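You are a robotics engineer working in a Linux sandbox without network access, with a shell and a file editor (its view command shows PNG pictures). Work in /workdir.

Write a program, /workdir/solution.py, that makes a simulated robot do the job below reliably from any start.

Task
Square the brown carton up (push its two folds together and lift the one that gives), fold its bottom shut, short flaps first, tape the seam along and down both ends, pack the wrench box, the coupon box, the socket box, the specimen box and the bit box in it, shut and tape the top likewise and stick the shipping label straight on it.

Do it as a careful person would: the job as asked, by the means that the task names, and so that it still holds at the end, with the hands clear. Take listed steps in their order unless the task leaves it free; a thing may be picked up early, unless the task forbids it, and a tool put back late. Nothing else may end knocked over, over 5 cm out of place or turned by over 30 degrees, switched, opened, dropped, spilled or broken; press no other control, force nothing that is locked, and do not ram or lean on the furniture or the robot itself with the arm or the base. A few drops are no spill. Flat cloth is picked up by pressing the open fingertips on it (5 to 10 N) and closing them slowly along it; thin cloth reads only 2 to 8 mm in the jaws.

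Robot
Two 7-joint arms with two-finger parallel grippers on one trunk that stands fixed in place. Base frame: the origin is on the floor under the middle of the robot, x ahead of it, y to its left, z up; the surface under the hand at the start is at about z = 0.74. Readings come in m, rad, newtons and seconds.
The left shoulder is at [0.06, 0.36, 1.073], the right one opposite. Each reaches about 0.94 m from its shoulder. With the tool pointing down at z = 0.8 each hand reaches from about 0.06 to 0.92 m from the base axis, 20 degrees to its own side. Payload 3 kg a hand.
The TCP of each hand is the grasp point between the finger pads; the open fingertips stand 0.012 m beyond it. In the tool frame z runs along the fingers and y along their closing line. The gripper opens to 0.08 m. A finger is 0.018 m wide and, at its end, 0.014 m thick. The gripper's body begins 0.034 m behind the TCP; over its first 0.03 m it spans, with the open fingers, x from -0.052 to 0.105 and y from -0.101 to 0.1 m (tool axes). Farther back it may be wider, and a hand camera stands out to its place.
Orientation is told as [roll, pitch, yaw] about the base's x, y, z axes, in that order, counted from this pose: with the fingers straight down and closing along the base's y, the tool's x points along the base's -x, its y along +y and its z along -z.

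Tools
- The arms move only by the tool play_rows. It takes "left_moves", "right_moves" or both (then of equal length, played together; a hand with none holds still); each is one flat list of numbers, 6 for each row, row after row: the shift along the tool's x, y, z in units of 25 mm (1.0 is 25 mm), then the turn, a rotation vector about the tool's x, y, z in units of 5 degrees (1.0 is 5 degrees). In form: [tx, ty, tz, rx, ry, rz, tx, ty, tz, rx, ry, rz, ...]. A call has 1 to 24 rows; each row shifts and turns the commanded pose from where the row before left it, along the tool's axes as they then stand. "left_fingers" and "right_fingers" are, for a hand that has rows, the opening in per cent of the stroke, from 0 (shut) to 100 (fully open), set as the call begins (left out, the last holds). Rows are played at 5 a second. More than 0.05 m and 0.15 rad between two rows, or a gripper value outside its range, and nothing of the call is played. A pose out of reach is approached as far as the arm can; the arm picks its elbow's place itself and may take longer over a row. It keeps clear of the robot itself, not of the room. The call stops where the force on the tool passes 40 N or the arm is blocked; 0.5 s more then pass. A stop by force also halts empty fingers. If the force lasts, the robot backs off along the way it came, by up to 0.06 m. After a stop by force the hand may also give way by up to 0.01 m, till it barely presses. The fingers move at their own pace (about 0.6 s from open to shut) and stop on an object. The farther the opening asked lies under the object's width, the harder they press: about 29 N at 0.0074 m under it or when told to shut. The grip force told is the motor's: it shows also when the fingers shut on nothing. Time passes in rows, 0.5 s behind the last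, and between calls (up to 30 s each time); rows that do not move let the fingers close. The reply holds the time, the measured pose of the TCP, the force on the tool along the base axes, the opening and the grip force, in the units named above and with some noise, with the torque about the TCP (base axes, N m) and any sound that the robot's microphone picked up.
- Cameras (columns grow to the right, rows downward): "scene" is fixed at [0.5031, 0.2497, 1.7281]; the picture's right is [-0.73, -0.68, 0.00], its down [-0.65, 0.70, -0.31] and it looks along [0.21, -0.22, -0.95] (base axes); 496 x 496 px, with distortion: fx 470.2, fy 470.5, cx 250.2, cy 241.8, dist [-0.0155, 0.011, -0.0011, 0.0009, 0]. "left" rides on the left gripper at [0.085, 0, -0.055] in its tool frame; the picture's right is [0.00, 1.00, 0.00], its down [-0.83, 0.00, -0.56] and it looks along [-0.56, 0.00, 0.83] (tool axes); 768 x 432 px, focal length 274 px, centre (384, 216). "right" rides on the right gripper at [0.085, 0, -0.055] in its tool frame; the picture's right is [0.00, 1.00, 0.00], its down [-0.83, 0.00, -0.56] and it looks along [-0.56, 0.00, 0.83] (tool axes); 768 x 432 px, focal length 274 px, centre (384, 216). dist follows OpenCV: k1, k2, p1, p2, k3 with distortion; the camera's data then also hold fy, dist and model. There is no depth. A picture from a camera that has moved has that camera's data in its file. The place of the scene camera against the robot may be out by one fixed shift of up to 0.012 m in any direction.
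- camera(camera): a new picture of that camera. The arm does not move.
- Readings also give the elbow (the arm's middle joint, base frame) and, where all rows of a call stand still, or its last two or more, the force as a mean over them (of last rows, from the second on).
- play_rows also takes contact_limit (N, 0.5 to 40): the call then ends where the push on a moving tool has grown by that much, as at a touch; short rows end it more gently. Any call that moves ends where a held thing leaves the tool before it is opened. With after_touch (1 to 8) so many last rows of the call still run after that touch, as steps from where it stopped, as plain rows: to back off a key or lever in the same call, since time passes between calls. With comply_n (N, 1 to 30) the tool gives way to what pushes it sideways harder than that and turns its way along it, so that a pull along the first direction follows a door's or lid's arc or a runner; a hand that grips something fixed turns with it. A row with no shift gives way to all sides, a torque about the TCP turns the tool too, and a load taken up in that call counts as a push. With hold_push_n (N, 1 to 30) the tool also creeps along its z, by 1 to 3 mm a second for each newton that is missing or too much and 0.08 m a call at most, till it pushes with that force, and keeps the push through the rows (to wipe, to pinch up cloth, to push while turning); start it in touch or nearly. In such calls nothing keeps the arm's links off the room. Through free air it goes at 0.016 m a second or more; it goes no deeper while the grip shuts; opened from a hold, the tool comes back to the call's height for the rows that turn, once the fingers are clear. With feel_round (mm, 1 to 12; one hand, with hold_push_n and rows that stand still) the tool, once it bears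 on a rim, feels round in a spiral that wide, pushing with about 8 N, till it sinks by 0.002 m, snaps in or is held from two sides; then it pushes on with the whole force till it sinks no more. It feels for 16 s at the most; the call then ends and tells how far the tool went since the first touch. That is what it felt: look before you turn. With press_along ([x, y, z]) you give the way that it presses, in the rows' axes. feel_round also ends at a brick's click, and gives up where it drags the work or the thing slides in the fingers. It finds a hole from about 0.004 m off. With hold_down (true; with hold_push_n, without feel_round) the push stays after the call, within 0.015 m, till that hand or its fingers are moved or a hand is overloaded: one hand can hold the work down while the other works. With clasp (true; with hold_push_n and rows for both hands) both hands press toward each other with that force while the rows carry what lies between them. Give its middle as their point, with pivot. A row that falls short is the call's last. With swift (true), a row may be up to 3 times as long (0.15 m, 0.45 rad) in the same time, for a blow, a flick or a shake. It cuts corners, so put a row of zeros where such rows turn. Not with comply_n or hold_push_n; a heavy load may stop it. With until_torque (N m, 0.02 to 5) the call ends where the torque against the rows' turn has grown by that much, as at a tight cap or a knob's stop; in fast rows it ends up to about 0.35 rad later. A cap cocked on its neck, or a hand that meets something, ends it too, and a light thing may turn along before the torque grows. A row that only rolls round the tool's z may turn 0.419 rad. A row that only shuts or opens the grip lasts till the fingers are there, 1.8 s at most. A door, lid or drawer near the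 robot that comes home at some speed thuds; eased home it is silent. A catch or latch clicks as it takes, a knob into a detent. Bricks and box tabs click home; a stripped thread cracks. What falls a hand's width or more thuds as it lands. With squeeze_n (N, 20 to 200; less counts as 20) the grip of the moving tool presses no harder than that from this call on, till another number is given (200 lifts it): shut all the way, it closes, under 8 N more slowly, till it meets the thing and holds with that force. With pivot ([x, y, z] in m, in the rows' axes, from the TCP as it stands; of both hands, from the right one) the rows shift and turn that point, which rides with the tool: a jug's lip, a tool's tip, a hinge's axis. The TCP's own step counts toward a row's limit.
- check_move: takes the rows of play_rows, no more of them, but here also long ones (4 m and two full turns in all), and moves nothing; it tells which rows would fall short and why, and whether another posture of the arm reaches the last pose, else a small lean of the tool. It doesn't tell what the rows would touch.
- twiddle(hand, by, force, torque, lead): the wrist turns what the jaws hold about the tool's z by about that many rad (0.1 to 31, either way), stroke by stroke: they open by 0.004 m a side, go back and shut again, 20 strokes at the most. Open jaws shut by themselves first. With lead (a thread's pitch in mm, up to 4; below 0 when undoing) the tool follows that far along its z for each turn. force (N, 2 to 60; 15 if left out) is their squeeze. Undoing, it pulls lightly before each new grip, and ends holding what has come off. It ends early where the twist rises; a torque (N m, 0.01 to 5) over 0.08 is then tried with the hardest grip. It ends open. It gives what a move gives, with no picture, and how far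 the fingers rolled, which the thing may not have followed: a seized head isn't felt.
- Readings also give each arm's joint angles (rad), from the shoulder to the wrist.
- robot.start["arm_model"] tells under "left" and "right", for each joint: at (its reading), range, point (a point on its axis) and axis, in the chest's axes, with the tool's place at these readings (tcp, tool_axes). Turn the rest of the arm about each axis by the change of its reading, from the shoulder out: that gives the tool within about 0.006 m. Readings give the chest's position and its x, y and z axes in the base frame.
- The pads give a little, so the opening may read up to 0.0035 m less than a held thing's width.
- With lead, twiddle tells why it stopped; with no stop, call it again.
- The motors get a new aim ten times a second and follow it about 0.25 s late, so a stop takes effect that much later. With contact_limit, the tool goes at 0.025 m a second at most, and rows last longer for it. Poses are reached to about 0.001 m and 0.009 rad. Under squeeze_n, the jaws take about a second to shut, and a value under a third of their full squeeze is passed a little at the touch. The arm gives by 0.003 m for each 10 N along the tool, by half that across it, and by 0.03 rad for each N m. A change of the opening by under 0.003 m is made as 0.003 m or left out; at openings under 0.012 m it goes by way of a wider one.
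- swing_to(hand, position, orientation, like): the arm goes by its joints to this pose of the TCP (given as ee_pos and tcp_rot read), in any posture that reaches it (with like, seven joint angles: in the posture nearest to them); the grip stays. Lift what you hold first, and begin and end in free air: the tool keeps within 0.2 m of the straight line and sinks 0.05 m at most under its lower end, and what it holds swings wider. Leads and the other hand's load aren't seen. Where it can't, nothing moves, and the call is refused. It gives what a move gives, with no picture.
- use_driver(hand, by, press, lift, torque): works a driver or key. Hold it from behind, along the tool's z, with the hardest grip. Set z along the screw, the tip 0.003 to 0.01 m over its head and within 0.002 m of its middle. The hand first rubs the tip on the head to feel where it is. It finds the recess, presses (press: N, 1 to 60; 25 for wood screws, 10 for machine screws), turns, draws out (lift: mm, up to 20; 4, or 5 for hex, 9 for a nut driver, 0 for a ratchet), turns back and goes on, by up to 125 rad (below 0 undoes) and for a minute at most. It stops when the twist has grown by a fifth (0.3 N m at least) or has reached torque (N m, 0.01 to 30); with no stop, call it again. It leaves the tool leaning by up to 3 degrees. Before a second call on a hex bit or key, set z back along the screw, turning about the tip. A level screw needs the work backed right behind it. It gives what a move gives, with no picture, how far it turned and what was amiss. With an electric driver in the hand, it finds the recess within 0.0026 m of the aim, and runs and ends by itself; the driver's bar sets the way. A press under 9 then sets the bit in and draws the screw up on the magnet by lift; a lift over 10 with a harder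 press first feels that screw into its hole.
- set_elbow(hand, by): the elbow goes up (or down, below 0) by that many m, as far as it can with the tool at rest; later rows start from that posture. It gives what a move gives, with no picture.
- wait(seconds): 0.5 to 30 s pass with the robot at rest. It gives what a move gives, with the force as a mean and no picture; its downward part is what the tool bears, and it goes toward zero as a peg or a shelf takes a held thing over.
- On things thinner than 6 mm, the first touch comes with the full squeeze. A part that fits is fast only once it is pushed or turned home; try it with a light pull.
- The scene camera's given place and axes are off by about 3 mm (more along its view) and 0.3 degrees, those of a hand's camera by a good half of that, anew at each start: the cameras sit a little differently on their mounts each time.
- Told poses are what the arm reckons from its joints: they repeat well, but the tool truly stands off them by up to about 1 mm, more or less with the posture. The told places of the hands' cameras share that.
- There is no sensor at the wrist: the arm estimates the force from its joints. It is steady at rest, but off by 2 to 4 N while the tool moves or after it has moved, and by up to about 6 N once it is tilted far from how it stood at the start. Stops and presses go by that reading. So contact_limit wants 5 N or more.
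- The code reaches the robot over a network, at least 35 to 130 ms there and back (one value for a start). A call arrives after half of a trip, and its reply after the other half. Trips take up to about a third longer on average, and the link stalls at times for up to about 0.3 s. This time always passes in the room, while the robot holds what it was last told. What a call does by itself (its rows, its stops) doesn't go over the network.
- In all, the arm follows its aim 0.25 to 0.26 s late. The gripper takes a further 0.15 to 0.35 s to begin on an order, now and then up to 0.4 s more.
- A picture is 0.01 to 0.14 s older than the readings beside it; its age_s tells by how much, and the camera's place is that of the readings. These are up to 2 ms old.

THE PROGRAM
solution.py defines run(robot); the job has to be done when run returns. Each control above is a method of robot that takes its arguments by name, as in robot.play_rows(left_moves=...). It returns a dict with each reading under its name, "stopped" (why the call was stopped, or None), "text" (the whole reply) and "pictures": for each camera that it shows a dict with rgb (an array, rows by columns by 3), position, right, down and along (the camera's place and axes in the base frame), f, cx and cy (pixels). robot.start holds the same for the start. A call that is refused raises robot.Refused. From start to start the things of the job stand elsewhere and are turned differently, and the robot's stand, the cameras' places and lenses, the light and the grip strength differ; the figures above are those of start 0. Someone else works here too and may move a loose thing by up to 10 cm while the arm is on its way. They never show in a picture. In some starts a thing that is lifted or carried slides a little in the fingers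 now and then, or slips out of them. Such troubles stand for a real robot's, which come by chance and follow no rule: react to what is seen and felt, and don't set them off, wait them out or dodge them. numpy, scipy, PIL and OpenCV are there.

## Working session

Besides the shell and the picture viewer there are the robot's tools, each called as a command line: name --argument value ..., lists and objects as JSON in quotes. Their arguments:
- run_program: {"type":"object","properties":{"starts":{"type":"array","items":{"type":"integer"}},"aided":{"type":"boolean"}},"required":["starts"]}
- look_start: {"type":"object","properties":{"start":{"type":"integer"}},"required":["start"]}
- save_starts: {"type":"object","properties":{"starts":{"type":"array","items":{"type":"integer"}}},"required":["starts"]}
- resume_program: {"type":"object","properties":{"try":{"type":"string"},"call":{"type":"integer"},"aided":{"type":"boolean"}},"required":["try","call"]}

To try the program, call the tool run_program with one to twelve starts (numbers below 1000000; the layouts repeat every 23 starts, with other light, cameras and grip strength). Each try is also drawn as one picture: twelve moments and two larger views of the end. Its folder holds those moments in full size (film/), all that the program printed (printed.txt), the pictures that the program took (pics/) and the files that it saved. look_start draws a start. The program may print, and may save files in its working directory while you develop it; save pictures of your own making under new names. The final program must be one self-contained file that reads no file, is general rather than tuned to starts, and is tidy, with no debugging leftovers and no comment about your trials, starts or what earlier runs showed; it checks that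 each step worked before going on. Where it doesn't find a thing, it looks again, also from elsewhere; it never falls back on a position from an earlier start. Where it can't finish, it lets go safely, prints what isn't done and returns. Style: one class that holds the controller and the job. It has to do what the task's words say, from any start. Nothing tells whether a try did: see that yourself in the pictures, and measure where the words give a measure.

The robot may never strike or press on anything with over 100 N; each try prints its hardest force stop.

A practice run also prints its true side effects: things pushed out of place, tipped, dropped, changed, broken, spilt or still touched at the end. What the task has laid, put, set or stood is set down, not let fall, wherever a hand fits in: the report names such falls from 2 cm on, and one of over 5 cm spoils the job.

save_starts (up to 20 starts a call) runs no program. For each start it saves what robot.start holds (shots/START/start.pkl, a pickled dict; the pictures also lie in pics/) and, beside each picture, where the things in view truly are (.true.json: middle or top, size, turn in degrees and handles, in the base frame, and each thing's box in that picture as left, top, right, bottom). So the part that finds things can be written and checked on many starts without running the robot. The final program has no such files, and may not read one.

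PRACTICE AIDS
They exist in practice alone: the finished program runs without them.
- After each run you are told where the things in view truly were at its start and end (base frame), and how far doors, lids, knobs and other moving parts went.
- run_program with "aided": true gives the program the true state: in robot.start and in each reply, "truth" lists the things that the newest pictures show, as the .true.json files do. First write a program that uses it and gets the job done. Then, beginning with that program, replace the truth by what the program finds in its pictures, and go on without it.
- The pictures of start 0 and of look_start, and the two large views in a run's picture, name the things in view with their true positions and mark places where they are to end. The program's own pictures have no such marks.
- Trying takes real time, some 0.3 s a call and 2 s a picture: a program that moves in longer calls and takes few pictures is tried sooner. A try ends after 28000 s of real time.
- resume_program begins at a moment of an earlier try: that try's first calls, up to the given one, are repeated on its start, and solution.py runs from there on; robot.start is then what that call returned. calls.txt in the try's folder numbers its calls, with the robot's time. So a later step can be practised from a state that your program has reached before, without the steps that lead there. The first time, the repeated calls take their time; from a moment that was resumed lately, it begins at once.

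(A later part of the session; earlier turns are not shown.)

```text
319 touch:522 stopped in row 11 (right hand): the force on the tool changed by as much as was asked; the
label [38 82] [-3 37] 0.0; label [34 63] [-2 39] 0.0; The job is done.

start 118: the program ran to its end; ended at 754 s after 345 calls; force stops 0; side effects: none; picture: runs/089_start118/film.png
truly, at the start (base frame, m): brown carton middle [0.662, 0.001, 0.742], turned -89.0 degrees; wrench box middle [0.759, 0.273, 0.751], turned 1.0 degrees; brown carton inside top [0.62, 0.0, 0.818], turned -89.0 degrees; coupon box middle [0.714, 0.175, 0.752], turned -77.0 degrees; socket box middle [0.638, 0.181, 0.756], turned -87.0 degrees; specimen box middle [0.794, 0.185, 0.755], turned -90.0 degrees; bit box middle [0.89, 0.154, 0.754], turned -86.0 degrees; shipping label middle [0.882, -0.305, 0.815], turned -117.0 degrees; brown carton back bottom flap middle [0.579, -0.151, 0.751], turned to 0.0 degrees (shut 90.0, open 0.0); brown carton back wall middle [0.665, -0.149, 0.751], turned to 178.0 degrees (shut 90.0, open 0.0); brown carton left bottom flap middle [0.578, 0.029, 0.748], turned to 0.0 degrees (shut 90.0, open 0.0); brown carton front bottom flap middle [0.575, -0.001, 0.742], turned to 0.0 degrees (shut 90.0, open 0.0); brown carton left wall middle [0.661, 0.031, 0.748], turned to 2.0 degrees (shut 90.0, open 0.0); brown carton back top flap middle [0.752, -0.147, 0.751], turned to 0.0 degrees (shut 90.0, open 0.0); brown carton left top flap middle [0.743, 0.033, 0.748], turned to 0.0 degrees (shut 90.0, open 0.0)
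truly, at the end (base frame, m): brown carton middle [0.667, 0.018, 0.79], turned 3.0 degrees; shipping label middle [0.664, -0.014, 0.84], turned -87.0 degrees; brown carton back top flap middle [0.679, -0.097, 0.838], turned to 89.8 degrees (shut 90.0, open 0.0); brown carton front top flap middle [0.669, -0.02, 0.838], turned to 90.0 degrees (shut 90.0, open 0.0); brown carton back wall middle [0.68, -0.135, 0.79], turned to 92.6 degrees (shut 90.0, open 0.0); brown carton left top flap middle [0.605, -0.06, 0.834], turned to 89.7 degrees (shut 90.0, open 0.0); brown carton right top flap middle [0.742, -0.057, 0.834], turned to 89.7 degrees (shut 90.0, open 0.0); brown carton left wall middle [0.567, -0.063, 0.79], turned to 87.4 degrees (shut 90.0, open 0.0); brown carton right wall middle [0.78, -0.053, 0.79], turned to 87.4 degrees (shut 90.0, open 0.0); label feeder middle [0.911, -0.32, 0.777], turned -117.0 degrees; red tape gun middle [0.785, -0.495, 0.769], turned 15.0 degrees
truly, parts that move: brown carton back bottom flap turns from 90 (shut) to 0 (open) degrees: 0 at the start, -2.2 to 90.3 on the way, 90 at the end; brown carton back wall turns from 90 (shut) to 0 (open) degrees: 178 at the start, 45 to 178 on the way, 92.6 at the end; brown carton left bottom flap turns from 90 (shut) to 0 (open) degrees: 0 at the start, 0 to 150.3 on the way, 89.7 at the end; brown carton front bottom flap turns from 90 (shut) to 0 (open) degrees: 0 at the start, 0 to 90.3 on the way, 90 at the end; brown carton left wall turns from 90 (shut) to 0 (open) degrees: 2 at the start, 2 to 96.3 on the way, 87.4 at the end; brown carton back top flap turns from 90 (shut) to 0 (open) degrees: 0 at the start, -144.6 to 90 on the way, 89.8 at the end; brown carton left top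 flap turns from 90 (shut) to 0 (open) degrees: 0 at the start, 0 to 114.2 on the way, 89.7 at the end; brown carton front top flap turns from 90 (shut) to 0 (open) degrees: 0 at the start, -141 to 90 on the way, 90 at the end
m [45 172] m [43 173] feel 2/5.2 feel 5/1.9 G37; wre f9 dip19 o0 y1; soc f6 dip0 o0 y93; cou f9 dip0 o0 y103; soc f131 dip0 o0 y94; spe f17 dip0 o0 y90; bit f32 dip10 o0 y4; m [43 170] m [41 172] feel 2/4.7 feel 2/2.4 G38; 321 take_label:1511 label NOT FOUND [24 54 2]
325 touch:522 stopped in row 14 (right hand): the force on the tool changed by as much as was asked; the
label [36 83] [-3 39] -0.7; label [30 51] [-5 44] -0.4; The job is done.

start 119: the program ran to its end; ended at 734 s after 334 calls; force stops 0; side effects: none; picture: runs/089_start119/film.png
truly, at the start (base frame, m): brown carton middle [0.717, -0.027, 0.742], turned -96.0 degrees; wrench box middle [0.71, 0.318, 0.751], turned 29.0 degrees; brown carton inside top [0.675, -0.023, 0.818], turned -96.0 degrees; coupon box middle [0.7, 0.163, 0.752], turned -99.0 degrees; socket box middle [0.597, 0.169, 0.756], turned -92.0 degrees; specimen box middle [0.789, 0.174, 0.755], turned -96.0 degrees; bit box middle [0.867, 0.165, 0.754], turned -54.0 degrees; shipping label middle [0.958, -0.336, 0.815], turned -86.0 degrees; brown carton back bottom flap middle [0.615, -0.167, 0.751], turned to 0.0 degrees (shut 90.0, open 0.0); brown carton back wall middle [0.701, -0.176, 0.751], turned to 178.0 degrees (shut 90.0, open 0.0); brown carton back top flap middle [0.787, -0.185, 0.751], turned to 0.0 degrees (shut 90.0, open 0.0); brown carton front bottom flap middle [0.631, -0.018, 0.742], turned to 0.0 degrees (shut 90.0, open 0.0); brown carton left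 bottom flap middle [0.638, 0.011, 0.748], turned to 0.0 degrees (shut 90.0, open 0.0); brown carton left wall middle [0.72, 0.003, 0.748], turned to 2.0 degrees (shut 90.0, open 0.0); brown carton front top flap middle [0.803, -0.036, 0.742], turned to 0.0 degrees (shut 90.0, open 0.0); brown carton left top flap middle [0.802, -0.006, 0.748], turned to 0.0 degrees (shut 90.0, open 0.0)
truly, at the end (base frame, m): brown carton middle [0.665, 0.015, 0.79], turned 2.0 degrees; shipping label middle [0.665, -0.027, 0.84], turned -89.0 degrees; brown carton back top flap middle [0.671, -0.101, 0.838], turned to 89.8 degrees (shut 90.0, open 0.0); brown carton front top flap middle [0.666, -0.024, 0.838], turned to 90.0 degrees (shut 90.0, open 0.0); brown carton back wall middle [0.673, -0.139, 0.79], turned to 91.1 degrees (shut 90.0, open 0.0); brown carton left top flap middle [0.6, -0.064, 0.834], turned to 89.7 degrees (shut 90.0, open 0.0); brown carton right top flap middle [0.737, -0.06, 0.834], turned to 89.7 degrees (shut 90.0, open 0.0); brown carton left wall middle [0.562, -0.066, 0.79], turned to 88.9 degrees (shut 90.0, open 0.0); brown carton right wall middle [0.775, -0.059, 0.79], turned to 88.9 degrees (shut 90.0, open 0.0); leaflet middle [1.03, 0.022, 0.873], turned -86.0 degrees; red tape gun middle [0.797, -0.519, 0.769], turned -8.0 degrees; label feeder middle [0.991, -0.334, 0.777], turned -86.0 degrees
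truly, parts that move: brown carton back bottom flap turns from 90 (shut) to 0 (open) degrees: 0 at the start, -2.3 to 90.4 on the way, 90 at the end; brown carton back wall turns from 90 (shut) to 0 (open) degrees: 178 at the start, 45 to 178 on the way, 91.1 at the end; brown carton back top flap turns from 90 (shut) to 0 (open) degrees: 0 at the start, -146.1 to 90 on the way, 89.8 at the end; brown carton front bottom flap turns from 90 (shut) to 0 (open) degrees: 0 at the start, 0 to 90.3 on the way, 90 at the end; brown carton left bottom flap turns from 90 (shut) to 0 (open) degrees: 0 at the start, 0 to 152.6 on the way, 89.7 at the end; brown carton left wall turns from 90 (shut) to 0 (open) degrees: 2 at the start, 2 to 91.2 on the way, 88.9 at the end; brown carton front top flap turns from 90 (shut) to 0 (open) degrees: 0 at the start, -137.8 to 90 on the way, 90 at the end; brown carton left top flap turns from 90 (shut) to 0 (open) degrees: 0 at the start, 0 to 113.8 on the way, 89.7 at the end
m [71 154] m [72 154] feel 2/4.3 feel 8/1.9 G29; wre f33 dip0 o0 y29; cou f8 dip16 o15 y82; soc f30 dip0 o0 y88; spe f7 dip4 o-15 y84; bit f22 dip10 o0 y125; m [71 152] m [71 155] feel 2/3.2 feel 5/2.7 G29; 310 take_label:1511 label NOT FOUND [14 55 7]
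314 touch:522 stopped in row 12 (right hand): the force on the tool changed by as much as was asked; the
label [43 82] [-2 36] -0.7; label [37 59] [-2 35] -0.4; The job is done.

start 120: the program ran to its end; ended at 722 s after 333 calls; force stops 0; side effects: none; picture: runs/089_start120/film.png
truly, at the start (base frame, m): brown carton middle [0.705, -0.013, 0.742], turned -102.0 degrees; wrench box middle [0.825, 0.312, 0.751], turned -19.0 degrees; brown carton inside top [0.664, -0.004, 0.818], turned -102.0 degrees; coupon box middle [0.706, 0.184, 0.752], turned -81.0 degrees; socket box middle [0.621, 0.253, 0.756], turned -85.0 degrees; specimen box middle [0.772, 0.208, 0.755], turned -93.0 degrees; bit box middle [0.861, 0.204, 0.754], turned -105.0 degrees; shipping label middle [0.908, -0.29, 0.815], turned -90.0 degrees; brown carton back bottom flap middle [0.59, -0.142, 0.751], turned to 0.0 degrees (shut 90.0, open 0.0); brown carton right bottom flap middle [0.588, -0.173, 0.744], turned to -0.0 degrees (shut 90.0, open 0.0); brown carton back wall middle [0.675, -0.16, 0.751], turned to 178.0 degrees (shut 90.0, open 0.0); brown carton right wall middle [0.669, -0.189, 0.744], turned to 2.0 degrees (shut 90.0, open 0.0); brown carton front bottom flap middle [0.621, 0.005, 0.742], turned to 0.0 degrees (shut 90.0, open 0.0); brown carton left bottom flap middle [0.63, 0.033, 0.748], turned to 0.0 degrees (shut 90.0, open 0.0); brown carton back top flap middle [0.76, -0.177, 0.751], turned to 0.0 degrees (shut 90.0, open 0.0); brown carton right top flap middle [0.75, -0.206, 0.744], turned to -0.0 degrees (shut 90.0, open 0.0)
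truly, at the end (base frame, m): brown carton middle [0.664, 0.013, 0.79], turned 1.0 degrees; shipping label middle [0.663, -0.026, 0.84], turned -89.0 degrees; brown carton back top flap middle [0.669, -0.102, 0.838], turned to 89.8 degrees (shut 90.0, open 0.0); brown carton front top flap middle [0.665, -0.025, 0.838], turned to 90.0 degrees (shut 90.0, open 0.0); brown carton back wall middle [0.67, -0.14, 0.79], turned to 90.8 degrees (shut 90.0, open 0.0); brown carton left top flap middle [0.598, -0.065, 0.834], turned to 89.7 degrees (shut 90.0, open 0.0); brown carton right top flap middle [0.735, -0.062, 0.834], turned to 89.7 degrees (shut 90.0, open 0.0); brown carton left wall middle [0.56, -0.066, 0.79], turned to 89.2 degrees (shut 90.0, open 0.0); brown carton right wall middle [0.774, -0.061, 0.79], turned to 89.2 degrees (shut 90.0, open 0.0); label feeder middle [0.941, -0.29, 0.777], turned -90.0 degrees; red tape gun middle [0.76, -0.516, 0.769], turned 17.0 degrees; leaflet middle [1.023, 0.064, 0.873], turned -89.0 degrees
truly, parts that move: brown carton back bottom flap turns from 90 (shut) to 0 (open) degrees: 0 at the start, -2.3 to 90.4 on the way, 90 at the end; brown carton right bottom flap turns from 90 (shut) to 0 (open) degrees: -0 at the start, -0 to 150.7 on the way, 89.7 at the end; brown carton back wall turns from 90 (shut) to 0 (open) degrees: 178 at the start, 45 to 178 on the way, 90.8 at the end; brown carton right wall turns from 90 (shut) to 0 (open) degrees: 2 at the start, 2 to 135 on the way, 89.2 at the end; brown carton front bottom flap turns from 90 (shut) to 0 (open) degrees: 0 at the start, 0 to 90.4 on the way, 90 at the end; brown carton left bottom flap turns from 90 (shut) to 0 (open) degrees: 0 at the start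, 0 to 150.2 on the way, 89.7 at the end; brown carton back top flap turns from 90 (shut) to 0 (open) degrees: 0 at the start, -142.3 to 90.1 on the way, 89.8 at the end; brown carton right top flap turns from 90 (shut) to 0 (open) degrees: -0 at the start, -0 to 89.7 on the way, 89.7 at the end
m [43 167] m [43 169] feel 2/2.2 feel 2/2.6 G37; wre f24 dip0 o0 y161; cou f9 dip15 o0 y97; soc f46 dip0 o0 y95; spe f14 dip0 o0 y87; bit f38 dip4 o0 y165; m [40 166] m [40 168] feel 2/1.7 feel 2/2.6 G37; 309 take_label:1511 label NOT FOUND [10 22 57]
313 touch:522 stopped in row 12 (right hand): the force on the tool changed by as much as was asked; the
label [35 73] [-1 37] -0.7; label [37 56] [-2 38] -1.8; The job is done.

start 121: the program ran to its end; ended at 665 s after 191 calls; force stops 0; side effects: none; picture: runs/089_start121/film.png
truly, at the start (base frame, m): brown carton middle [0.72, -0.015, 0.742], turned -112.0 degrees; wrench box middle [0.793, 0.303, 0.751], turned 28.0 degrees; brown carton inside top [0.681, 0.001, 0.818], turned -112.0 degrees; coupon box middle [0.709, 0.163, 0.752], turned -81.0 degrees; socket box middle [0.633, 0.235, 0.756], turned -97.0 degrees; specimen box middle [0.781, 0.18, 0.755], turned -72.0 degrees; bit box middle [0.885, 0.118, 0.754], turned -72.0 degrees; shipping label middle [0.939, -0.333, 0.815], turned -94.0 degrees; brown carton back wall middle [0.663, -0.154, 0.751], turned to 178.0 degrees (shut 90.0, open 0.0); brown carton back top flap middle [0.743, -0.186, 0.751], turned to 0.0 degrees (shut 90.0, open 0.0); brown carton back bottom flap middle [0.583, -0.122, 0.751], turned to 0.0 degrees (shut 90.0, open 0.0); brown carton left bottom flap middle [0.654, 0.044, 0.748], turned to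 0.0 degrees (shut 90.0, open 0.0); brown carton front top flap middle [0.8, -0.048, 0.742], turned to 0.0 degrees (shut 90.0, open 0.0); brown carton left wall middle [0.731, 0.013, 0.748], turned to 2.0 degrees (shut 90.0, open 0.0); brown carton front bottom flap middle [0.64, 0.017, 0.742], turned to 0.0 degrees (shut 90.0, open 0.0); brown carton left top flap middle [0.807, -0.018, 0.748], turned to 0.0 degrees (shut 90.0, open 0.0)
truly, at the end (base frame, m): brown carton middle [0.636, 0.072, 0.864], turned -152.0 degrees; wrench box middle [0.793, 0.303, 0.751], turned 28.0 degrees; brown carton inside top [0.672, 0.004, 0.906], turned -152.0 degrees; coupon box middle [0.709, 0.163, 0.752], turned -81.0 degrees; socket box middle [0.633, 0.235, 0.756], turned -97.0 degrees; specimen box middle [0.781, 0.18, 0.755], turned -72.0 degrees; bit box middle [0.885, 0.118, 0.754], turned -72.0 degrees; shipping label middle [0.939, -0.333, 0.815], turned -94.0 degrees; brown carton right bottom flap middle [0.609, -0.031, 0.907], turned to 92.0 degrees (shut 90.0, open 0.0); brown carton back bottom flap middle [0.688, -0.04, 0.935], turned to 52.6 degrees (shut 90.0, open 0.0); brown carton front bottom flap middle [0.65, 0.045, 0.935], turned to 52.7 degrees (shut 90.0, open 0.0); brown carton right wall middle [0.575, -0.048, 0.864], turned to 87.4 degrees (shut 90.0, open 0.0); brown carton back wall middle [0.702, -0.067, 0.864], turned to 92.6 degrees (shut 90.0, open 0.0); brown carton left bottom flap middle [0.729, 0.036, 0.908], turned to 90.7 degrees (shut 90.0, open 0.0); brown carton right top flap middle [0.575, -0.048, 0.782], turned to 0.0 degrees (shut 90.0, open 0.0); brown carton left wall middle [0.764, 0.052, 0.864], turned to 87.4 degrees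 (shut 90.0, open 0.0)
truly, parts that move: brown carton back wall turns from 90 (shut) to 0 (open) degrees: 178 at the start, 45 to 178 on the way, 92.6 at the end; brown carton back top flap turns from 90 (shut) to 0 (open) degrees: 0 at the start, 0 to 2.6 on the way, 0.7 at the end; brown carton back bottom flap turns from 90 (shut) to 0 (open) degrees: 0 at the start, -2.1 to 89.6 on the way, 52.6 at the end; brown carton left bottom flap turns from 90 (shut) to 0 (open) degrees: 0 at the start, 0 to 150.9 on the way, 90.7 at the end; brown carton front top flap turns from 90 (shut) to 0 (open) degrees: 0 at the start, 0 to 0.9 on the way, 0.9 at the end; brown carton left wall turns from 90 (shut) to 0 (open) degrees: 2 at the start, 2 to 91.3 on the way, 87.4 at the end; brown carton front bottom flap turns from 90 (shut) to 0 (open) degrees: 0 at the start, 0 to 89.7 on the way, 52.7 at the end; brown carton left top flap turns from 90 (shut) to 0 (open) degrees: 0 at the start, 0 to 0 on the way, -0 at the end
m [67 150] 87 fetch_gun:1004 heard: thud stopped in row 21 (right hand): the held thing left the tool; the commanded pose is now th
@ 87 ['start_strip:1211', 'fetch_gun:1004', 'go:506'] Trouble in start_strip: the move was stopped: stopped in row 21 (right hand): the held thing left the tool; the commanded pose is now the measured one
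G17; 94 fallen 3 [0.792 -0.243] -155 None
106 fallen 3 [0.844 -0.237] -162 None
119 fallen 3 [0.792 -0.240] -163 None
132 fallen 3 [0.841 -0.235] -168 None
145 fallen 3 [0.785 -0.239] -166 None
158 fallen 3 [0.815 -0.236] 179 None
171 fallen 0 [0.822 -0.216] 162 None
174 drag_gun:1074 stopped in row 5 (right hand): the force on the tool changed by as much as was asked; the 
@ 174 ['recover_gun:1138', 'drag_gun:1074', 'go:506'] Trouble in recover_gun: the move was stopped: stopped in row 5 (right hand): the force on the tool changed by as much as was asked; the commanded pose now lies on the row's line, as far along as the tool got
182 fallen 0 [0.822 -0.217] 160 None
185 drag_gun:1074 stopped in row 5 (right hand): the force on the tool changed by as much as was asked; the 
@ 185 ['recover_gun:1138', 'drag_gun:1074', 'go:506'] Trouble in recover_gun: the move was stopped: stopped in row 5 (right hand): the force on the tool changed by as much as was asked; the commanded pose now lies on the row's line, as far along as the tool got
@ 188 ['tape_seam:1255', 'put_gun_back:1697', 'put_gun_back:1155'] Trouble in tape_seam: could not put the tape gun back
Not done: tape the bottom, turn the carton upright, pack the boxes, shut the top, tape the top, stick the label on, put the tape gun back

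start 122: the program ran to its end; ended at 778 s after 348 calls; force stops 0; side effects: none; picture: runs/089_start122/film.png
truly, at the start (base frame, m): brown carton middle [0.69, -0.053, 0.742], turned -65.0 degrees; wrench box middle [0.796, 0.321, 0.751], turned -22.0 degrees; brown carton inside top [0.652, -0.071, 0.818], turned -65.0 degrees; coupon box middle [0.721, 0.204, 0.752], turned -77.0 degrees; socket box middle [0.613, 0.258, 0.756], turned -108.0 degrees; specimen box middle [0.795, 0.171, 0.755], turned -85.0 degrees; bit box middle [0.901, 0.129, 0.754], turned -84.0 degrees; shipping label middle [0.872, -0.319, 0.815], turned -102.0 degrees; brown carton back bottom flap middle [0.677, -0.226, 0.751], turned to 0.0 degrees (shut 90.0, open 0.0); brown carton front bottom flap middle [0.612, -0.09, 0.742], turned to 0.0 degrees (shut 90.0, open 0.0); brown carton left bottom flap middle [0.603, -0.061, 0.748], turned to 0.0 degrees (shut 90.0, open 0.0); brown carton back wall middle [0.755, -0.189, 0.751], turned to 178.0 degrees (shut 90.0, open 0.0); brown carton left wall middle [0.677, -0.026, 0.748], turned to 2.0 degrees (shut 90.0, open 0.0); brown carton back top flap middle [0.833, -0.151, 0.751], turned to 0.0 degrees (shut 90.0, open 0.0); brown carton front top flap middle [0.768, -0.016, 0.742], turned to 0.0 degrees (shut 90.0, open 0.0); brown carton left top flap middle [0.752, 0.009, 0.748], turned to 0.0 degrees (shut 90.0, open 0.0)
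truly, at the end (base frame, m): brown carton middle [0.667, 0.01, 0.79], turned 2.0 degrees; shipping label middle [0.67, -0.033, 0.84], turned -88.0 degrees; brown carton front top flap middle [0.669, -0.029, 0.838], turned to 90.0 degrees (shut 90.0, open 0.0); brown carton back top flap middle [0.676, -0.106, 0.838], turned to 89.8 degrees (shut 90.0, open 0.0); brown carton back wall middle [0.677, -0.144, 0.79], turned to 91.7 degrees (shut 90.0, open 0.0); brown carton right top flap middle [0.741, -0.066, 0.834], turned to 89.7 degrees (shut 90.0, open 0.0); brown carton left top flap middle [0.604, -0.069, 0.834], turned to 89.7 degrees (shut 90.0, open 0.0); brown carton right wall middle [0.779, -0.063, 0.79], turned to 88.3 degrees (shut 90.0, open 0.0); brown carton left wall middle [0.566, -0.071, 0.79], turned to 88.3 degrees (shut 90.0, open 0.0); label feeder middle [0.905, -0.326, 0.777], turned -102.0 degrees; red tape gun middle [0.838, -0.508, 0.769], turned 8.0 degrees; leaflet middle [1.076, 0.034, 0.873], turned -96.0 degrees
truly, parts that move: brown carton back bottom flap turns from 90 (shut) to 0 (open) degrees: 0 at the start, -2.2 to 90.4 on the way, 90 at the end; brown carton front bottom flap turns from 90 (shut) to 0 (open) degrees: 0 at the start, 0 to 90.4 on the way, 90 at the end; brown carton left bottom flap turns from 90 (shut) to 0 (open) degrees: 0 at the start, 0 to 154 on the way, 89.7 at the end; brown carton back wall turns from 90 (shut) to 0 (open) degrees: 178 at the start, 45 to 178 on the way, 91.7 at the end; brown carton left wall turns from 90 (shut) to 0 (open) degrees: 2 at the start, 2 to 93.8 on the way, 88.3 at the end; brown carton back top flap turns from 90 (shut) to 0 (open) degrees: 0 at the start, -142.5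 to 90 on the way, 89.8 at the end; brown carton front top flap turns from 90 (shut) to 0 (open) degrees: 0 at the start, -142.5 to 90 on the way, 90 at the end; brown carton left top flap turns from 90 (shut) to 0 (open) degrees: 0 at the start, 0 to 114 on the way, 89.7 at the end
m [35 158] m [33 159] feel 2/3.8 feel 5/2.2 G32; wre f29 dip0 o0 y158; cou f9 dip15 o0 y103; @ 170 ['pack_box:1395', 'grip_box:1699', 'grip_box:1338'] Trouble in pack_box: the fingers missed the coupon box
cou f9 dip19 o0 y104; soc f75 dip0 o0 y72; spe f28 dip0 o0 y95; bit f14 dip19 o-15 y7; m [31 155] m [29 156] feel 2/3.2 feel 2/2.3 G32; 324 take_label:1511 label NOT FOUND [27 53 3]
328 touch:522 stopped in row 12 (right hand): the force on the tool changed by as much as was asked; the
label [39 85] [-3 36] 0.4; label [32 53] [-2 38] 0.4; The job is done.

start 123: the program ran to its end; ended at 811 s after 361 calls; force stops 0; side effects: none; picture: runs/089_start123/film.png
truly, at the start (base frame, m): brown carton middle [0.752, -0.014, 0.742], turned -92.0 degrees; wrench box middle [0.783, 0.326, 0.751], turned 4.0 degrees; brown carton inside top [0.71, -0.013, 0.818], turned -92.0 degrees; coupon box middle [0.72, 0.206, 0.752], turned -85.0 degrees; socket box middle [0.625, 0.268, 0.756], turned -79.0 degrees; specimen box middle [0.816, 0.222, 0.755], turned -81.0 degrees; bit box middle [0.883, 0.13, 0.754], turned -111.0 degrees; shipping label middle [0.843, -0.338, 0.815], turned -85.0 degrees; brown carton back bottom flap middle [0.66, -0.161, 0.751], turned to 0.0 degrees (shut 90.0, open 0.0); brown carton right bottom flap middle [0.663, -0.191, 0.744], turned to -0.0 degrees (shut 90.0, open 0.0); brown carton back wall middle [0.746, -0.164,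 0.751], turned to 178.0 degrees (shut 90.0, open 0.0); brown carton front bottom flap middle [0.666, -0.011, 0.742], turned to 0.0 degrees (shut 90.0, open 0.0); brown carton left bottom flap middle [0.671, 0.019, 0.748], turned to 0.0 degrees (shut 90.0, open 0.0); brown carton back top flap middle [0.833, -0.167, 0.751], turned to 0.0 degrees (shut 90.0, open 0.0); brown carton left wall middle [0.753, 0.016, 0.748], turned to 2.0 degrees (shut 90.0, open 0.0); label feeder middle [0.876, -0.335, 0.777], turned -85.0 degrees
truly, at the end (base frame, m): brown carton middle [0.664, 0.011, 0.79], turned 2.0 degrees; shipping label middle [0.661, -0.025, 0.84], turned -88.0 degrees; brown carton back top flap middle [0.674, -0.104, 0.838], turned to 89.8 degrees (shut 90.0, open 0.0); brown carton front top flap middle [0.666, -0.027, 0.838], turned to 90.0 degrees (shut 90.0, open 0.0); brown carton back wall middle [0.675, -0.143, 0.79], turned to 91.9 degrees (shut 90.0, open 0.0); brown carton left top flap middle [0.601, -0.068, 0.834], turned to 89.7 degrees (shut 90.0, open 0.0); brown carton right top flap middle [0.738, -0.064, 0.834], turned to 89.7 degrees (shut 90.0, open 0.0); brown carton left wall middle [0.563, -0.071, 0.79], turned to 88.1 degrees (shut 90.0, open 0.0); brown carton right wall middle [0.777, -0.062, 0.79], turned to 88.1 degrees (shut 90.0, open 0.0); label feeder middle [0.876, -0.335, 0.777], turned -85.0 degrees; red tape gun middle [0.751, -0.516, 0.769], turned 3.0 degrees
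truly, parts that move: brown carton back bottom flap turns from 90 (shut) to 0 (open) degrees: 0 at the start, -2.2 to 90.4 on the way, 90 at the end; brown carton right bottom flap turns from 90 (shut) to 0 (open) degrees: -0 at the start, -0 to 150.2 on the way, 89.7 at the end; brown carton back wall turns from 90 (shut) to 0 (open) degrees: 178 at the start, 45 to 178 on the way, 91.9 at the end; brown carton front bottom flap turns from 90 (shut) to 0 (open) degrees: 0 at the start, 0 to 90.4 on the way, 90 at the end; brown carton left bottom flap turns from 90 (shut) to 0 (open) degrees: 0 at the start, 0 to 153.6 on the way, 89.7 at the end; brown carton back top flap turns from 90 (shut) to 0 (open) degrees: 0 at the start, -141.9 to 90 on the way, 89.8 at the end; brown carton left wall turns from 90 (shut) to 0 (open) degrees: 2 at the start, 2 to 91.3 on the way, 88.1 at the end; brown carton left top flap turns from 90 (shut) to 0 (open) degrees: 0 at the start, -0.1 to 114.5 on the way, 89.7 at the end
m [69 152] m [69 152] feel 2/4.8 feel 5/2.3 G36; wre f19 dip0 o0 y3; cou f20 dip0 o0 y94; soc f68 dip0 o0 y101; 184 grip_box:1339 stopped in row 4 (left hand): the held thing left the tool; the commanded pose is now the 
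@ 184 ['pack_box:1395', 'grip_box:1699', 'grip_box:1339'] Trouble in pack_box: the move was stopped: stopped in row 4 (left hand): the held thing left the tool; the commanded pose is now the measured one
soc f66 dip0 o0 y101; 196 grip_box:1335 stopped in row 4 (left hand): the force on the tool changed by as much as was asked; the c
@ 196 ['pack_box:1395', 'grip_box:1699', 'grip_box:1335'] Trouble in pack_box: the move was stopped: stopped in row 4 (left hand): the force on the tool changed by as much as was asked; the commanded pose now lies on the row's line, as far along as the tool got
soc finf dip0 o0 y100; spe f50 dip0 o0 y99; bit f7 dip10 o0 y158; m [69 154] m [69 156] feel 2/3.0 feel 5/2.4 G36; 337 take_label:1511 label NOT FOUND [16 73 1]
label [36 83] [-9 37] 0.4; label [28 46] [-5 45] -2.2; The job is done.

start 124: the program ran to its end; ended at 753 s after 340 calls; force stops 0; side effects: none; picture: runs/089_start124/film.png
truly, at the start (base frame, m): brown carton middle [0.72, -0.01, 0.742], turned -90.0 degrees; wrench box middle [0.755, 0.295, 0.751], turned 1.0 degrees; brown carton inside top [0.678, -0.01, 0.818], turned -90.0 degrees; coupon box middle [0.71, 0.195, 0.752], turned -92.0 degrees; socket box middle [0.625, 0.195, 0.756], turned -87.0 degrees; specimen box middle [0.79, 0.195, 0.755], turned -86.0 degrees; bit box middle [0.87, 0.195, 0.754], turned -93.0 degrees; shipping label middle [0.893, -0.345, 0.815], turned -90.0 degrees; brown carton back bottom flap middle [0.634, -0.16, 0.751], turned to 0.0 degrees (shut 90.0, open 0.0); brown carton back wall middle [0.72, -0.16, 0.751], turned to 178.0 degrees (shut 90.0, open 0.0); brown carton back top flap middle [0.806, -0.16, 0.751], turned to 0.0 degrees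 (shut 90.0, open 0.0); brown carton front bottom flap middle [0.634, -0.01, 0.742], turned to 0.0 degrees (shut 90.0, open 0.0); brown carton left bottom flap middle [0.638, 0.02, 0.748], turned to 0.0 degrees (shut 90.0, open 0.0); brown carton left wall middle [0.72, 0.02, 0.748], turned to 2.0 degrees (shut 90.0, open 0.0); brown carton front top flap middle [0.806, -0.01, 0.742], turned to 0.0 degrees (shut 90.0, open 0.0); brown carton left top flap middle [0.802, 0.02, 0.748], turned to 0.0 degrees (shut 90.0, open 0.0)
truly, at the end (base frame, m): brown carton middle [0.668, 0.016, 0.79], turned 2.0 degrees; shipping label middle [0.672, -0.016, 0.84], turned -88.0 degrees; brown carton back top flap middle [0.679, -0.099, 0.838], turned to 89.8 degrees (shut 90.0, open 0.0); brown carton front top flap middle [0.67, -0.022, 0.838], turned to 90.0 degrees (shut 90.0, open 0.0); brown carton back wall middle [0.68, -0.137, 0.79], turned to 92.6 degrees (shut 90.0, open 0.0); brown carton right top flap middle [0.743, -0.059, 0.834], turned to 89.7 degrees (shut 90.0, open 0.0); brown carton left top flap middle [0.606, -0.061, 0.834], turned to 89.7 degrees (shut 90.0, open 0.0); brown carton left wall middle [0.567, -0.064, 0.79], turned to 87.4 degrees (shut 90.0, open 0.0); brown carton right wall middle [0.781, -0.056, 0.79], turned to 87.4 degrees (shut 90.0, open 0.0); red tape gun middle [0.748, -0.483, 0.769], turned 10.0 degrees; label feeder middle [0.926, -0.345, 0.777], turned -90.0 degrees
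truly, parts that move: brown carton back bottom flap turns from 90 (shut) to 0 (open) degrees: 0 at the start, -2.2 to 90.4 on the way, 90 at the end; brown carton back wall turns from 90 (shut) to 0 (open) degrees: 178 at the start, 45 to 178 on the way, 92.6 at the end; brown carton back top flap turns from 90 (shut) to 0 (open) degrees: 0 at the start, -142.8 to 90 on the way, 89.8 at the end; brown carton front bottom flap turns from 90 (shut) to 0 (open) degrees: 0 at the start, 0 to 90.3 on the way, 90 at the end; brown carton left bottom flap turns from 90 (shut) to 0 (open) degrees: 0 at the start, 0 to 150.9 on the way, 89.7 at the end; brown carton left wall turns from 90 (shut) to 0 (open) degrees: 2 at the start, 2 to 92 on the way, 87.4 at the end; brown carton front top flap turns from 90 (shut) to 0 (open) degrees: 0 at the start, -141.6 to 90 on the way, 90 at the end; brown carton left top flap turns from 90 (shut) to 0 (open) degrees: 0 at the start, 0 to 112.2 on the way, 89.7 at the end
m [45 179] m [43 180] feel 2/2.4 feel 2/2.0 G38; wre f14 dip0 o0 y1; cou f9 dip0 o0 y88; soc f57 dip0 o0 y93; spe f10 dip0 o0 y94; bit f35 dip6 o0 y177; 245 tape_seam:1251 carton NOT FOUND [14] [14]
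248 tape_seam:1251 carton NOT FOUND [14] [14]
251 tape_seam:1251 carton NOT FOUND [13] [13]
m [49 181] m [49 183] feel 2/4.2 feel 2/2.6 G38; 316 take_label:1511 label NOT FOUND [16 63 2]
320 touch:522 stopped in row 12 (right hand): the force on the tool changed by as much as was asked; the
label [27 82] [-0 39] -0.4; label [30 68] [1 45] -1.4; The job is done.

start 125: the program ran to its end; ended at 799 s after 368 calls; force stops 0; side effects: none; picture: runs/089_start125/film.png
truly, at the start (base frame, m): brown carton middle [0.72, -0.01, 0.742], turned -90.0 degrees; wrench box middle [0.755, 0.295, 0.751], turned 1.0 degrees; brown carton inside top [0.678, -0.01, 0.818], turned -90.0 degrees; coupon box middle [0.71, 0.195, 0.752], turned -92.0 degrees; socket box middle [0.625, 0.195, 0.756], turned -87.0 degrees; specimen box middle [0.79, 0.195, 0.755], turned -86.0 degrees; bit box middle [0.87, 0.195, 0.754], turned -93.0 degrees; shipping label middle [0.893, -0.345, 0.815], turned -90.0 degrees; brown carton back bottom flap middle [0.634, -0.16, 0.751], turned to 0.0 degrees (shut 90.0, open 0.0); brown carton right bottom flap middle [0.638, -0.19, 0.744], turned to -0.0 degrees (shut 90.0, open 0.0); brown carton left bottom flap middle [0.638, 0.02, 0.748], turned to 0.0 degrees (shut 90.0, open 0.0); brown carton back wall middle [0.72, -0.16, 0.751], turned to 178.0 degrees (shut 90.0, open 0.0); brown carton front bottom flap middle [0.634, -0.01, 0.742], turned to 0.0 degrees (shut 90.0, open 0.0); brown carton left wall middle [0.72, 0.02, 0.748], turned to 2.0 degrees (shut 90.0, open 0.0)
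truly, at the end (base frame, m): brown carton middle [0.664, 0.009, 0.79], turned 2.0 degrees; shipping label middle [0.667, -0.032, 0.84], turned -89.0 degrees; brown carton front top flap middle [0.665, -0.029, 0.838], turned to 90.2 degrees (shut 90.0, open 0.0); brown carton back top flap middle [0.674, -0.106, 0.838], turned to 90.1 degrees (shut 90.0, open 0.0); brown carton back wall middle [0.675, -0.144, 0.79], turned to 92.5 degrees (shut 90.0, open 0.0); brown carton right top flap middle [0.738, -0.067, 0.834], turned to 89.9 degrees (shut 90.0, open 0.0); brown carton left top flap middle [0.601, -0.068, 0.834], turned to 89.9 degrees (shut 90.0, open 0.0); brown carton right wall middle [0.776, -0.065, 0.79], turned to 87.5 degrees (shut 90.0, open 0.0); brown carton left wall middle [0.563, -0.071, 0.79], turned to 87.5 degrees (shut 90.0, open 0.0); red tape gun middle [0.746, -0.474, 0.769], turned 9.0 degrees; label feeder middle [0.926, -0.345, 0.777], turned -90.0 degrees
truly, parts that move: brown carton back bottom flap turns from 90 (shut) to 0 (open) degrees: 0 at the start, -2.2 to 90.4 on the way, 90 at the end; brown carton right bottom flap turns from 90 (shut) to 0 (open) degrees: -0 at the start, -0 to 153.4 on the way, 89.7 at the end; brown carton left bottom flap turns from 90 (shut) to 0 (open) degrees: 0 at the start, 0 to 153.2 on the way, 89.7 at the end; brown carton back wall turns from 90 (shut) to 0 (open) degrees: 178 at the start, 45 to 178 on the way, 92.5 at the end; brown carton front bottom flap turns from 90 (shut) to 0 (open) degrees: 0 at the start, 0 to 90.4 on the way, 90 at the end; brown carton left wall turns from 90 (shut) to 0 (open) degrees: 2 at the start, 2 to 91.6 on the way, 87.5 at the end; brown carton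 back top flap turns from 90 (shut) to 0 (open) degrees: 0 at the start, -143.8 to 90.3 on the way, 90.1 at the end; brown carton left top flap turns from 90 (shut) to 0 (open) degrees: 0 at the start, 0 to 101.6 on the way, 89.9 at the end
3 survey:708 specimen NOT FOUND [27 27] [22 21] [19 17]
m [66 153] m [66 154] feel 2/6.7 feel 5/2.0 G31; wre f14 dip0 o0 y1; cou f9 dip0 o0 y88; soc f57 dip0 o0 y93; 188 lower_into_carton:1377 stopped in row 3 (left hand): the held thing left the tool; the commanded pose is now the 
@ 188 ['lower_into_carton:1377', 'go:506', 'move:469'] Trouble in lower_into_carton: the move was stopped: stopped in row 3 (left hand): the held thing left the tool; the commanded pose is now the measured one
soc f56 dip0 o0 y92; spe f10 dip0 o0 y94; 213 lower_into_carton:1377 stopped in row 24 (left hand): the held thing left the tool; the commanded pose is now the
@ 213 ['lower_into_carton:1377', 'go:506', 'move:469'] Trouble in lower_into_carton: the move was stopped: stopped in row 24 (left hand): the held thing left the tool; the commanded pose is now the measured one
218 tapped:1702 specimen NOT FOUND [10 1] [25 0] [23 0] [23 0]
220 tapped:1702 specimen NOT FOUND [7 1] [26 0] [28 0] [20 0]
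222 tapped:1702 specimen NOT FOUND [9 1] [18 0] [20 0] [17 1]
224 tapped:1702 specimen NOT FOUND [6 1] [22 0] [19 0] [19 0]
@ 224 ['find_box:1324', 'search:614'] Trouble in find_box: the specimen box is not to be seen
bit f45 dip2 o0 y177; @ 232 ['pack_box:1395', 'grip_box:1699', 'grip_box:1338'] Trouble in pack_box: the fingers missed the bit box
bit f52 dip6 o0 y178; m [66 151] m [66 154] feel 2/5.8 feel 2/2.1 G31; 344 take_label:1511 label NOT FOUND [17 70 2]
348 touch:522 stopped in row 11 (right hand): the force on the tool changed by as much as was asked; the
label [39 82] [-4 36] -0.4; label [35 57] [-2 37] -1.4; The job is done.

start 126: the program ran to its end; ended at 766 s after 348 calls; force stops 0; side effects: none; picture: runs/089_start126/film.png
truly, at the start (base frame, m): brown carton middle [0.72, -0.01, 0.742], turned -90.0 degrees; wrench box middle [0.755, 0.295, 0.751], turned 1.0 degrees; brown carton inside top [0.678, -0.01, 0.818], turned -90.0 degrees; coupon box middle [0.71, 0.195, 0.752], turned -92.0 degrees; socket box middle [0.625, 0.195, 0.756], turned -87.0 degrees; specimen box middle [0.79, 0.195, 0.755], turned -86.0 degrees; bit box middle [0.87, 0.195, 0.754], turned -93.0 degrees; shipping label middle [0.893, -0.345, 0.815], turned -90.0 degrees; brown carton back bottom flap middle [0.634, -0.16, 0.751], turned to 0.0 degrees (shut 90.0, open 0.0); brown carton right bottom flap middle [0.638, -0.19, 0.744], turned to -0.0 degrees (shut 90.0, open 0.0); brown carton back wall middle [0.72, -0.16, 0.751], turned to 178.0 degrees (shut 90.0, open 0.0); brown carton left bottom flap middle [0.638, 0.02, 0.748], turned to 0.0 degrees (shut 90.0, open 0.0); brown carton front bottom flap middle [0.634, -0.01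, 0.742], turned to 0.0 degrees (shut 90.0, open 0.0); brown carton left wall middle [0.72, 0.02, 0.748], turned to 2.0 degrees (shut 90.0, open 0.0); brown carton back top flap middle [0.806, -0.16, 0.751], turned to 0.0 degrees (shut 90.0, open 0.0)
truly, at the end (base frame, m): brown carton middle [0.666, 0.012, 0.79], turned 2.0 degrees; shipping label middle [0.668, -0.032, 0.84], turned -89.0 degrees; brown carton front top flap middle [0.667, -0.027, 0.838], turned to 90.0 degrees (shut 90.0, open 0.0); brown carton back top flap middle [0.674, -0.104, 0.838], turned to 89.8 degrees (shut 90.0, open 0.0); brown carton back wall middle [0.675, -0.142, 0.79], turned to 91.9 degrees (shut 90.0, open 0.0); brown carton right top flap middle [0.739, -0.064, 0.834], turned to 89.7 degrees (shut 90.0, open 0.0); brown carton left top flap middle [0.602, -0.066, 0.834], turned to 89.7 degrees (shut 90.0, open 0.0); brown carton right wall middle [0.777, -0.062, 0.79], turned to 88.1 degrees (shut 90.0, open 0.0); brown carton left wall middle [0.564, -0.068, 0.79], turned to 88.1 degrees (shut 90.0, open 0.0); red tape gun middle [0.748, -0.478, 0.769], turned 10.0 degrees; label feeder middle [0.926, -0.345, 0.777], turned -90.0 degrees
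truly, parts that move: brown carton back bottom flap turns from 90 (shut) to 0 (open) degrees: 0 at the start, -2.2 to 90.4 on the way, 90 at the end; brown carton right bottom flap turns from 90 (shut) to 0 (open) degrees: -0 at the start, -0 to 151.8 on the way, 89.7 at the end; brown carton back wall turns from 90 (shut) to 0 (open) degrees: 178 at the start, 45 to 178 on the way, 91.9 at the end; brown carton left bottom flap turns from 90 (shut) to 0 (open) degrees: 0 at the start, 0 to 154.4 on the way, 89.7 at the end; brown carton front bottom flap turns from 90 (shut) to 0 (open) degrees: 0 at the start, 0 to 90.4 on the way, 90 at the end; brown carton left wall turns from 90 (shut) to 0 (open) degrees: 2 at the start, 2 to 94.4 on the way, 88.1 at the end; brown carton back top flap turns from 90 (shut) to 0 (open) degrees: 0 at the start, -140.4 to 90.1 on the way, 89.8 at the end; brown carton left top flap turns from 90 (shut) to 0 (open) degrees: 0 at the start, 0 to 114.1 on the way, 89.7 at the end
m [34 158] m [32 158] feel 2/4.8 feel 8/1.8 G24; wre f15 dip0 o0 y1; cou f6 dip0 o0 y88; soc f58 dip0 o0 y93; spe f11 dip0 o0 y94; bit f40 dip6 o0 y177; m [38 162] m [36 166] feel 2/4.7 feel 2/2.3 G24; 309 take_label:1511 label NOT FOUND [10 20 51]
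313 touch:522 stopped in row 11 (right hand): the force on the tool changed by as much as was asked; the
label [18 22] [216 -285] -1.5; label [29 0] [216 -285] -1.5; label [29 0] [216 -285] -1.5; label [30 0] [216 -285] -1.5; @ 324 ['search:614'] Trouble in search: the label on the carton is not to be seen
328 touch:522 stopped in row 11 (right hand): the force on the tool changed by as much as was asked; the
label [39 74] [-2 34] -1.1; label [36 58] [-3 34] -1.8; The job is done.
```

```bash
cd /workdir && ls && wc -l src/*.py solution.py && ls runs | tail -15 && cat build.sh
```

```text
__pycache__
build.sh
dev
pics
runs
shots
solution.py
src
start0
tmp
   162 src/a_geom.py
   264 src/a_shapes.py
   168 src/b_motion.py
   127 src/c_vision.py
   869 src/d_job.py
   118 src/z_dev.py
  1708 solution.py
  3416 total
086_start46
087_start35
088_start46
089_start115
089_start116
089_start117
089_start118
089_start119
089_start120
089_start121
089_start122
089_start123
089_start124
089_start125
089_start126
#!/bin/bash
set -e
# build.sh [truth|assist|free] ; without an argument the clean program
cd /workdir/src; cat a_geom.py a_shapes.py b_motion.py c_vision.py d_job.py > ../solution.py
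if [ -n "$1" ]; then sed "s/MODE='truth'/MODE='$1'/" z_dev.py >> ../solution.py; fi
if [ -n "$2" ]; then cat /workdir/$2 >> ../solution.py; fi
python3 -m py_compile ../solution.py
```

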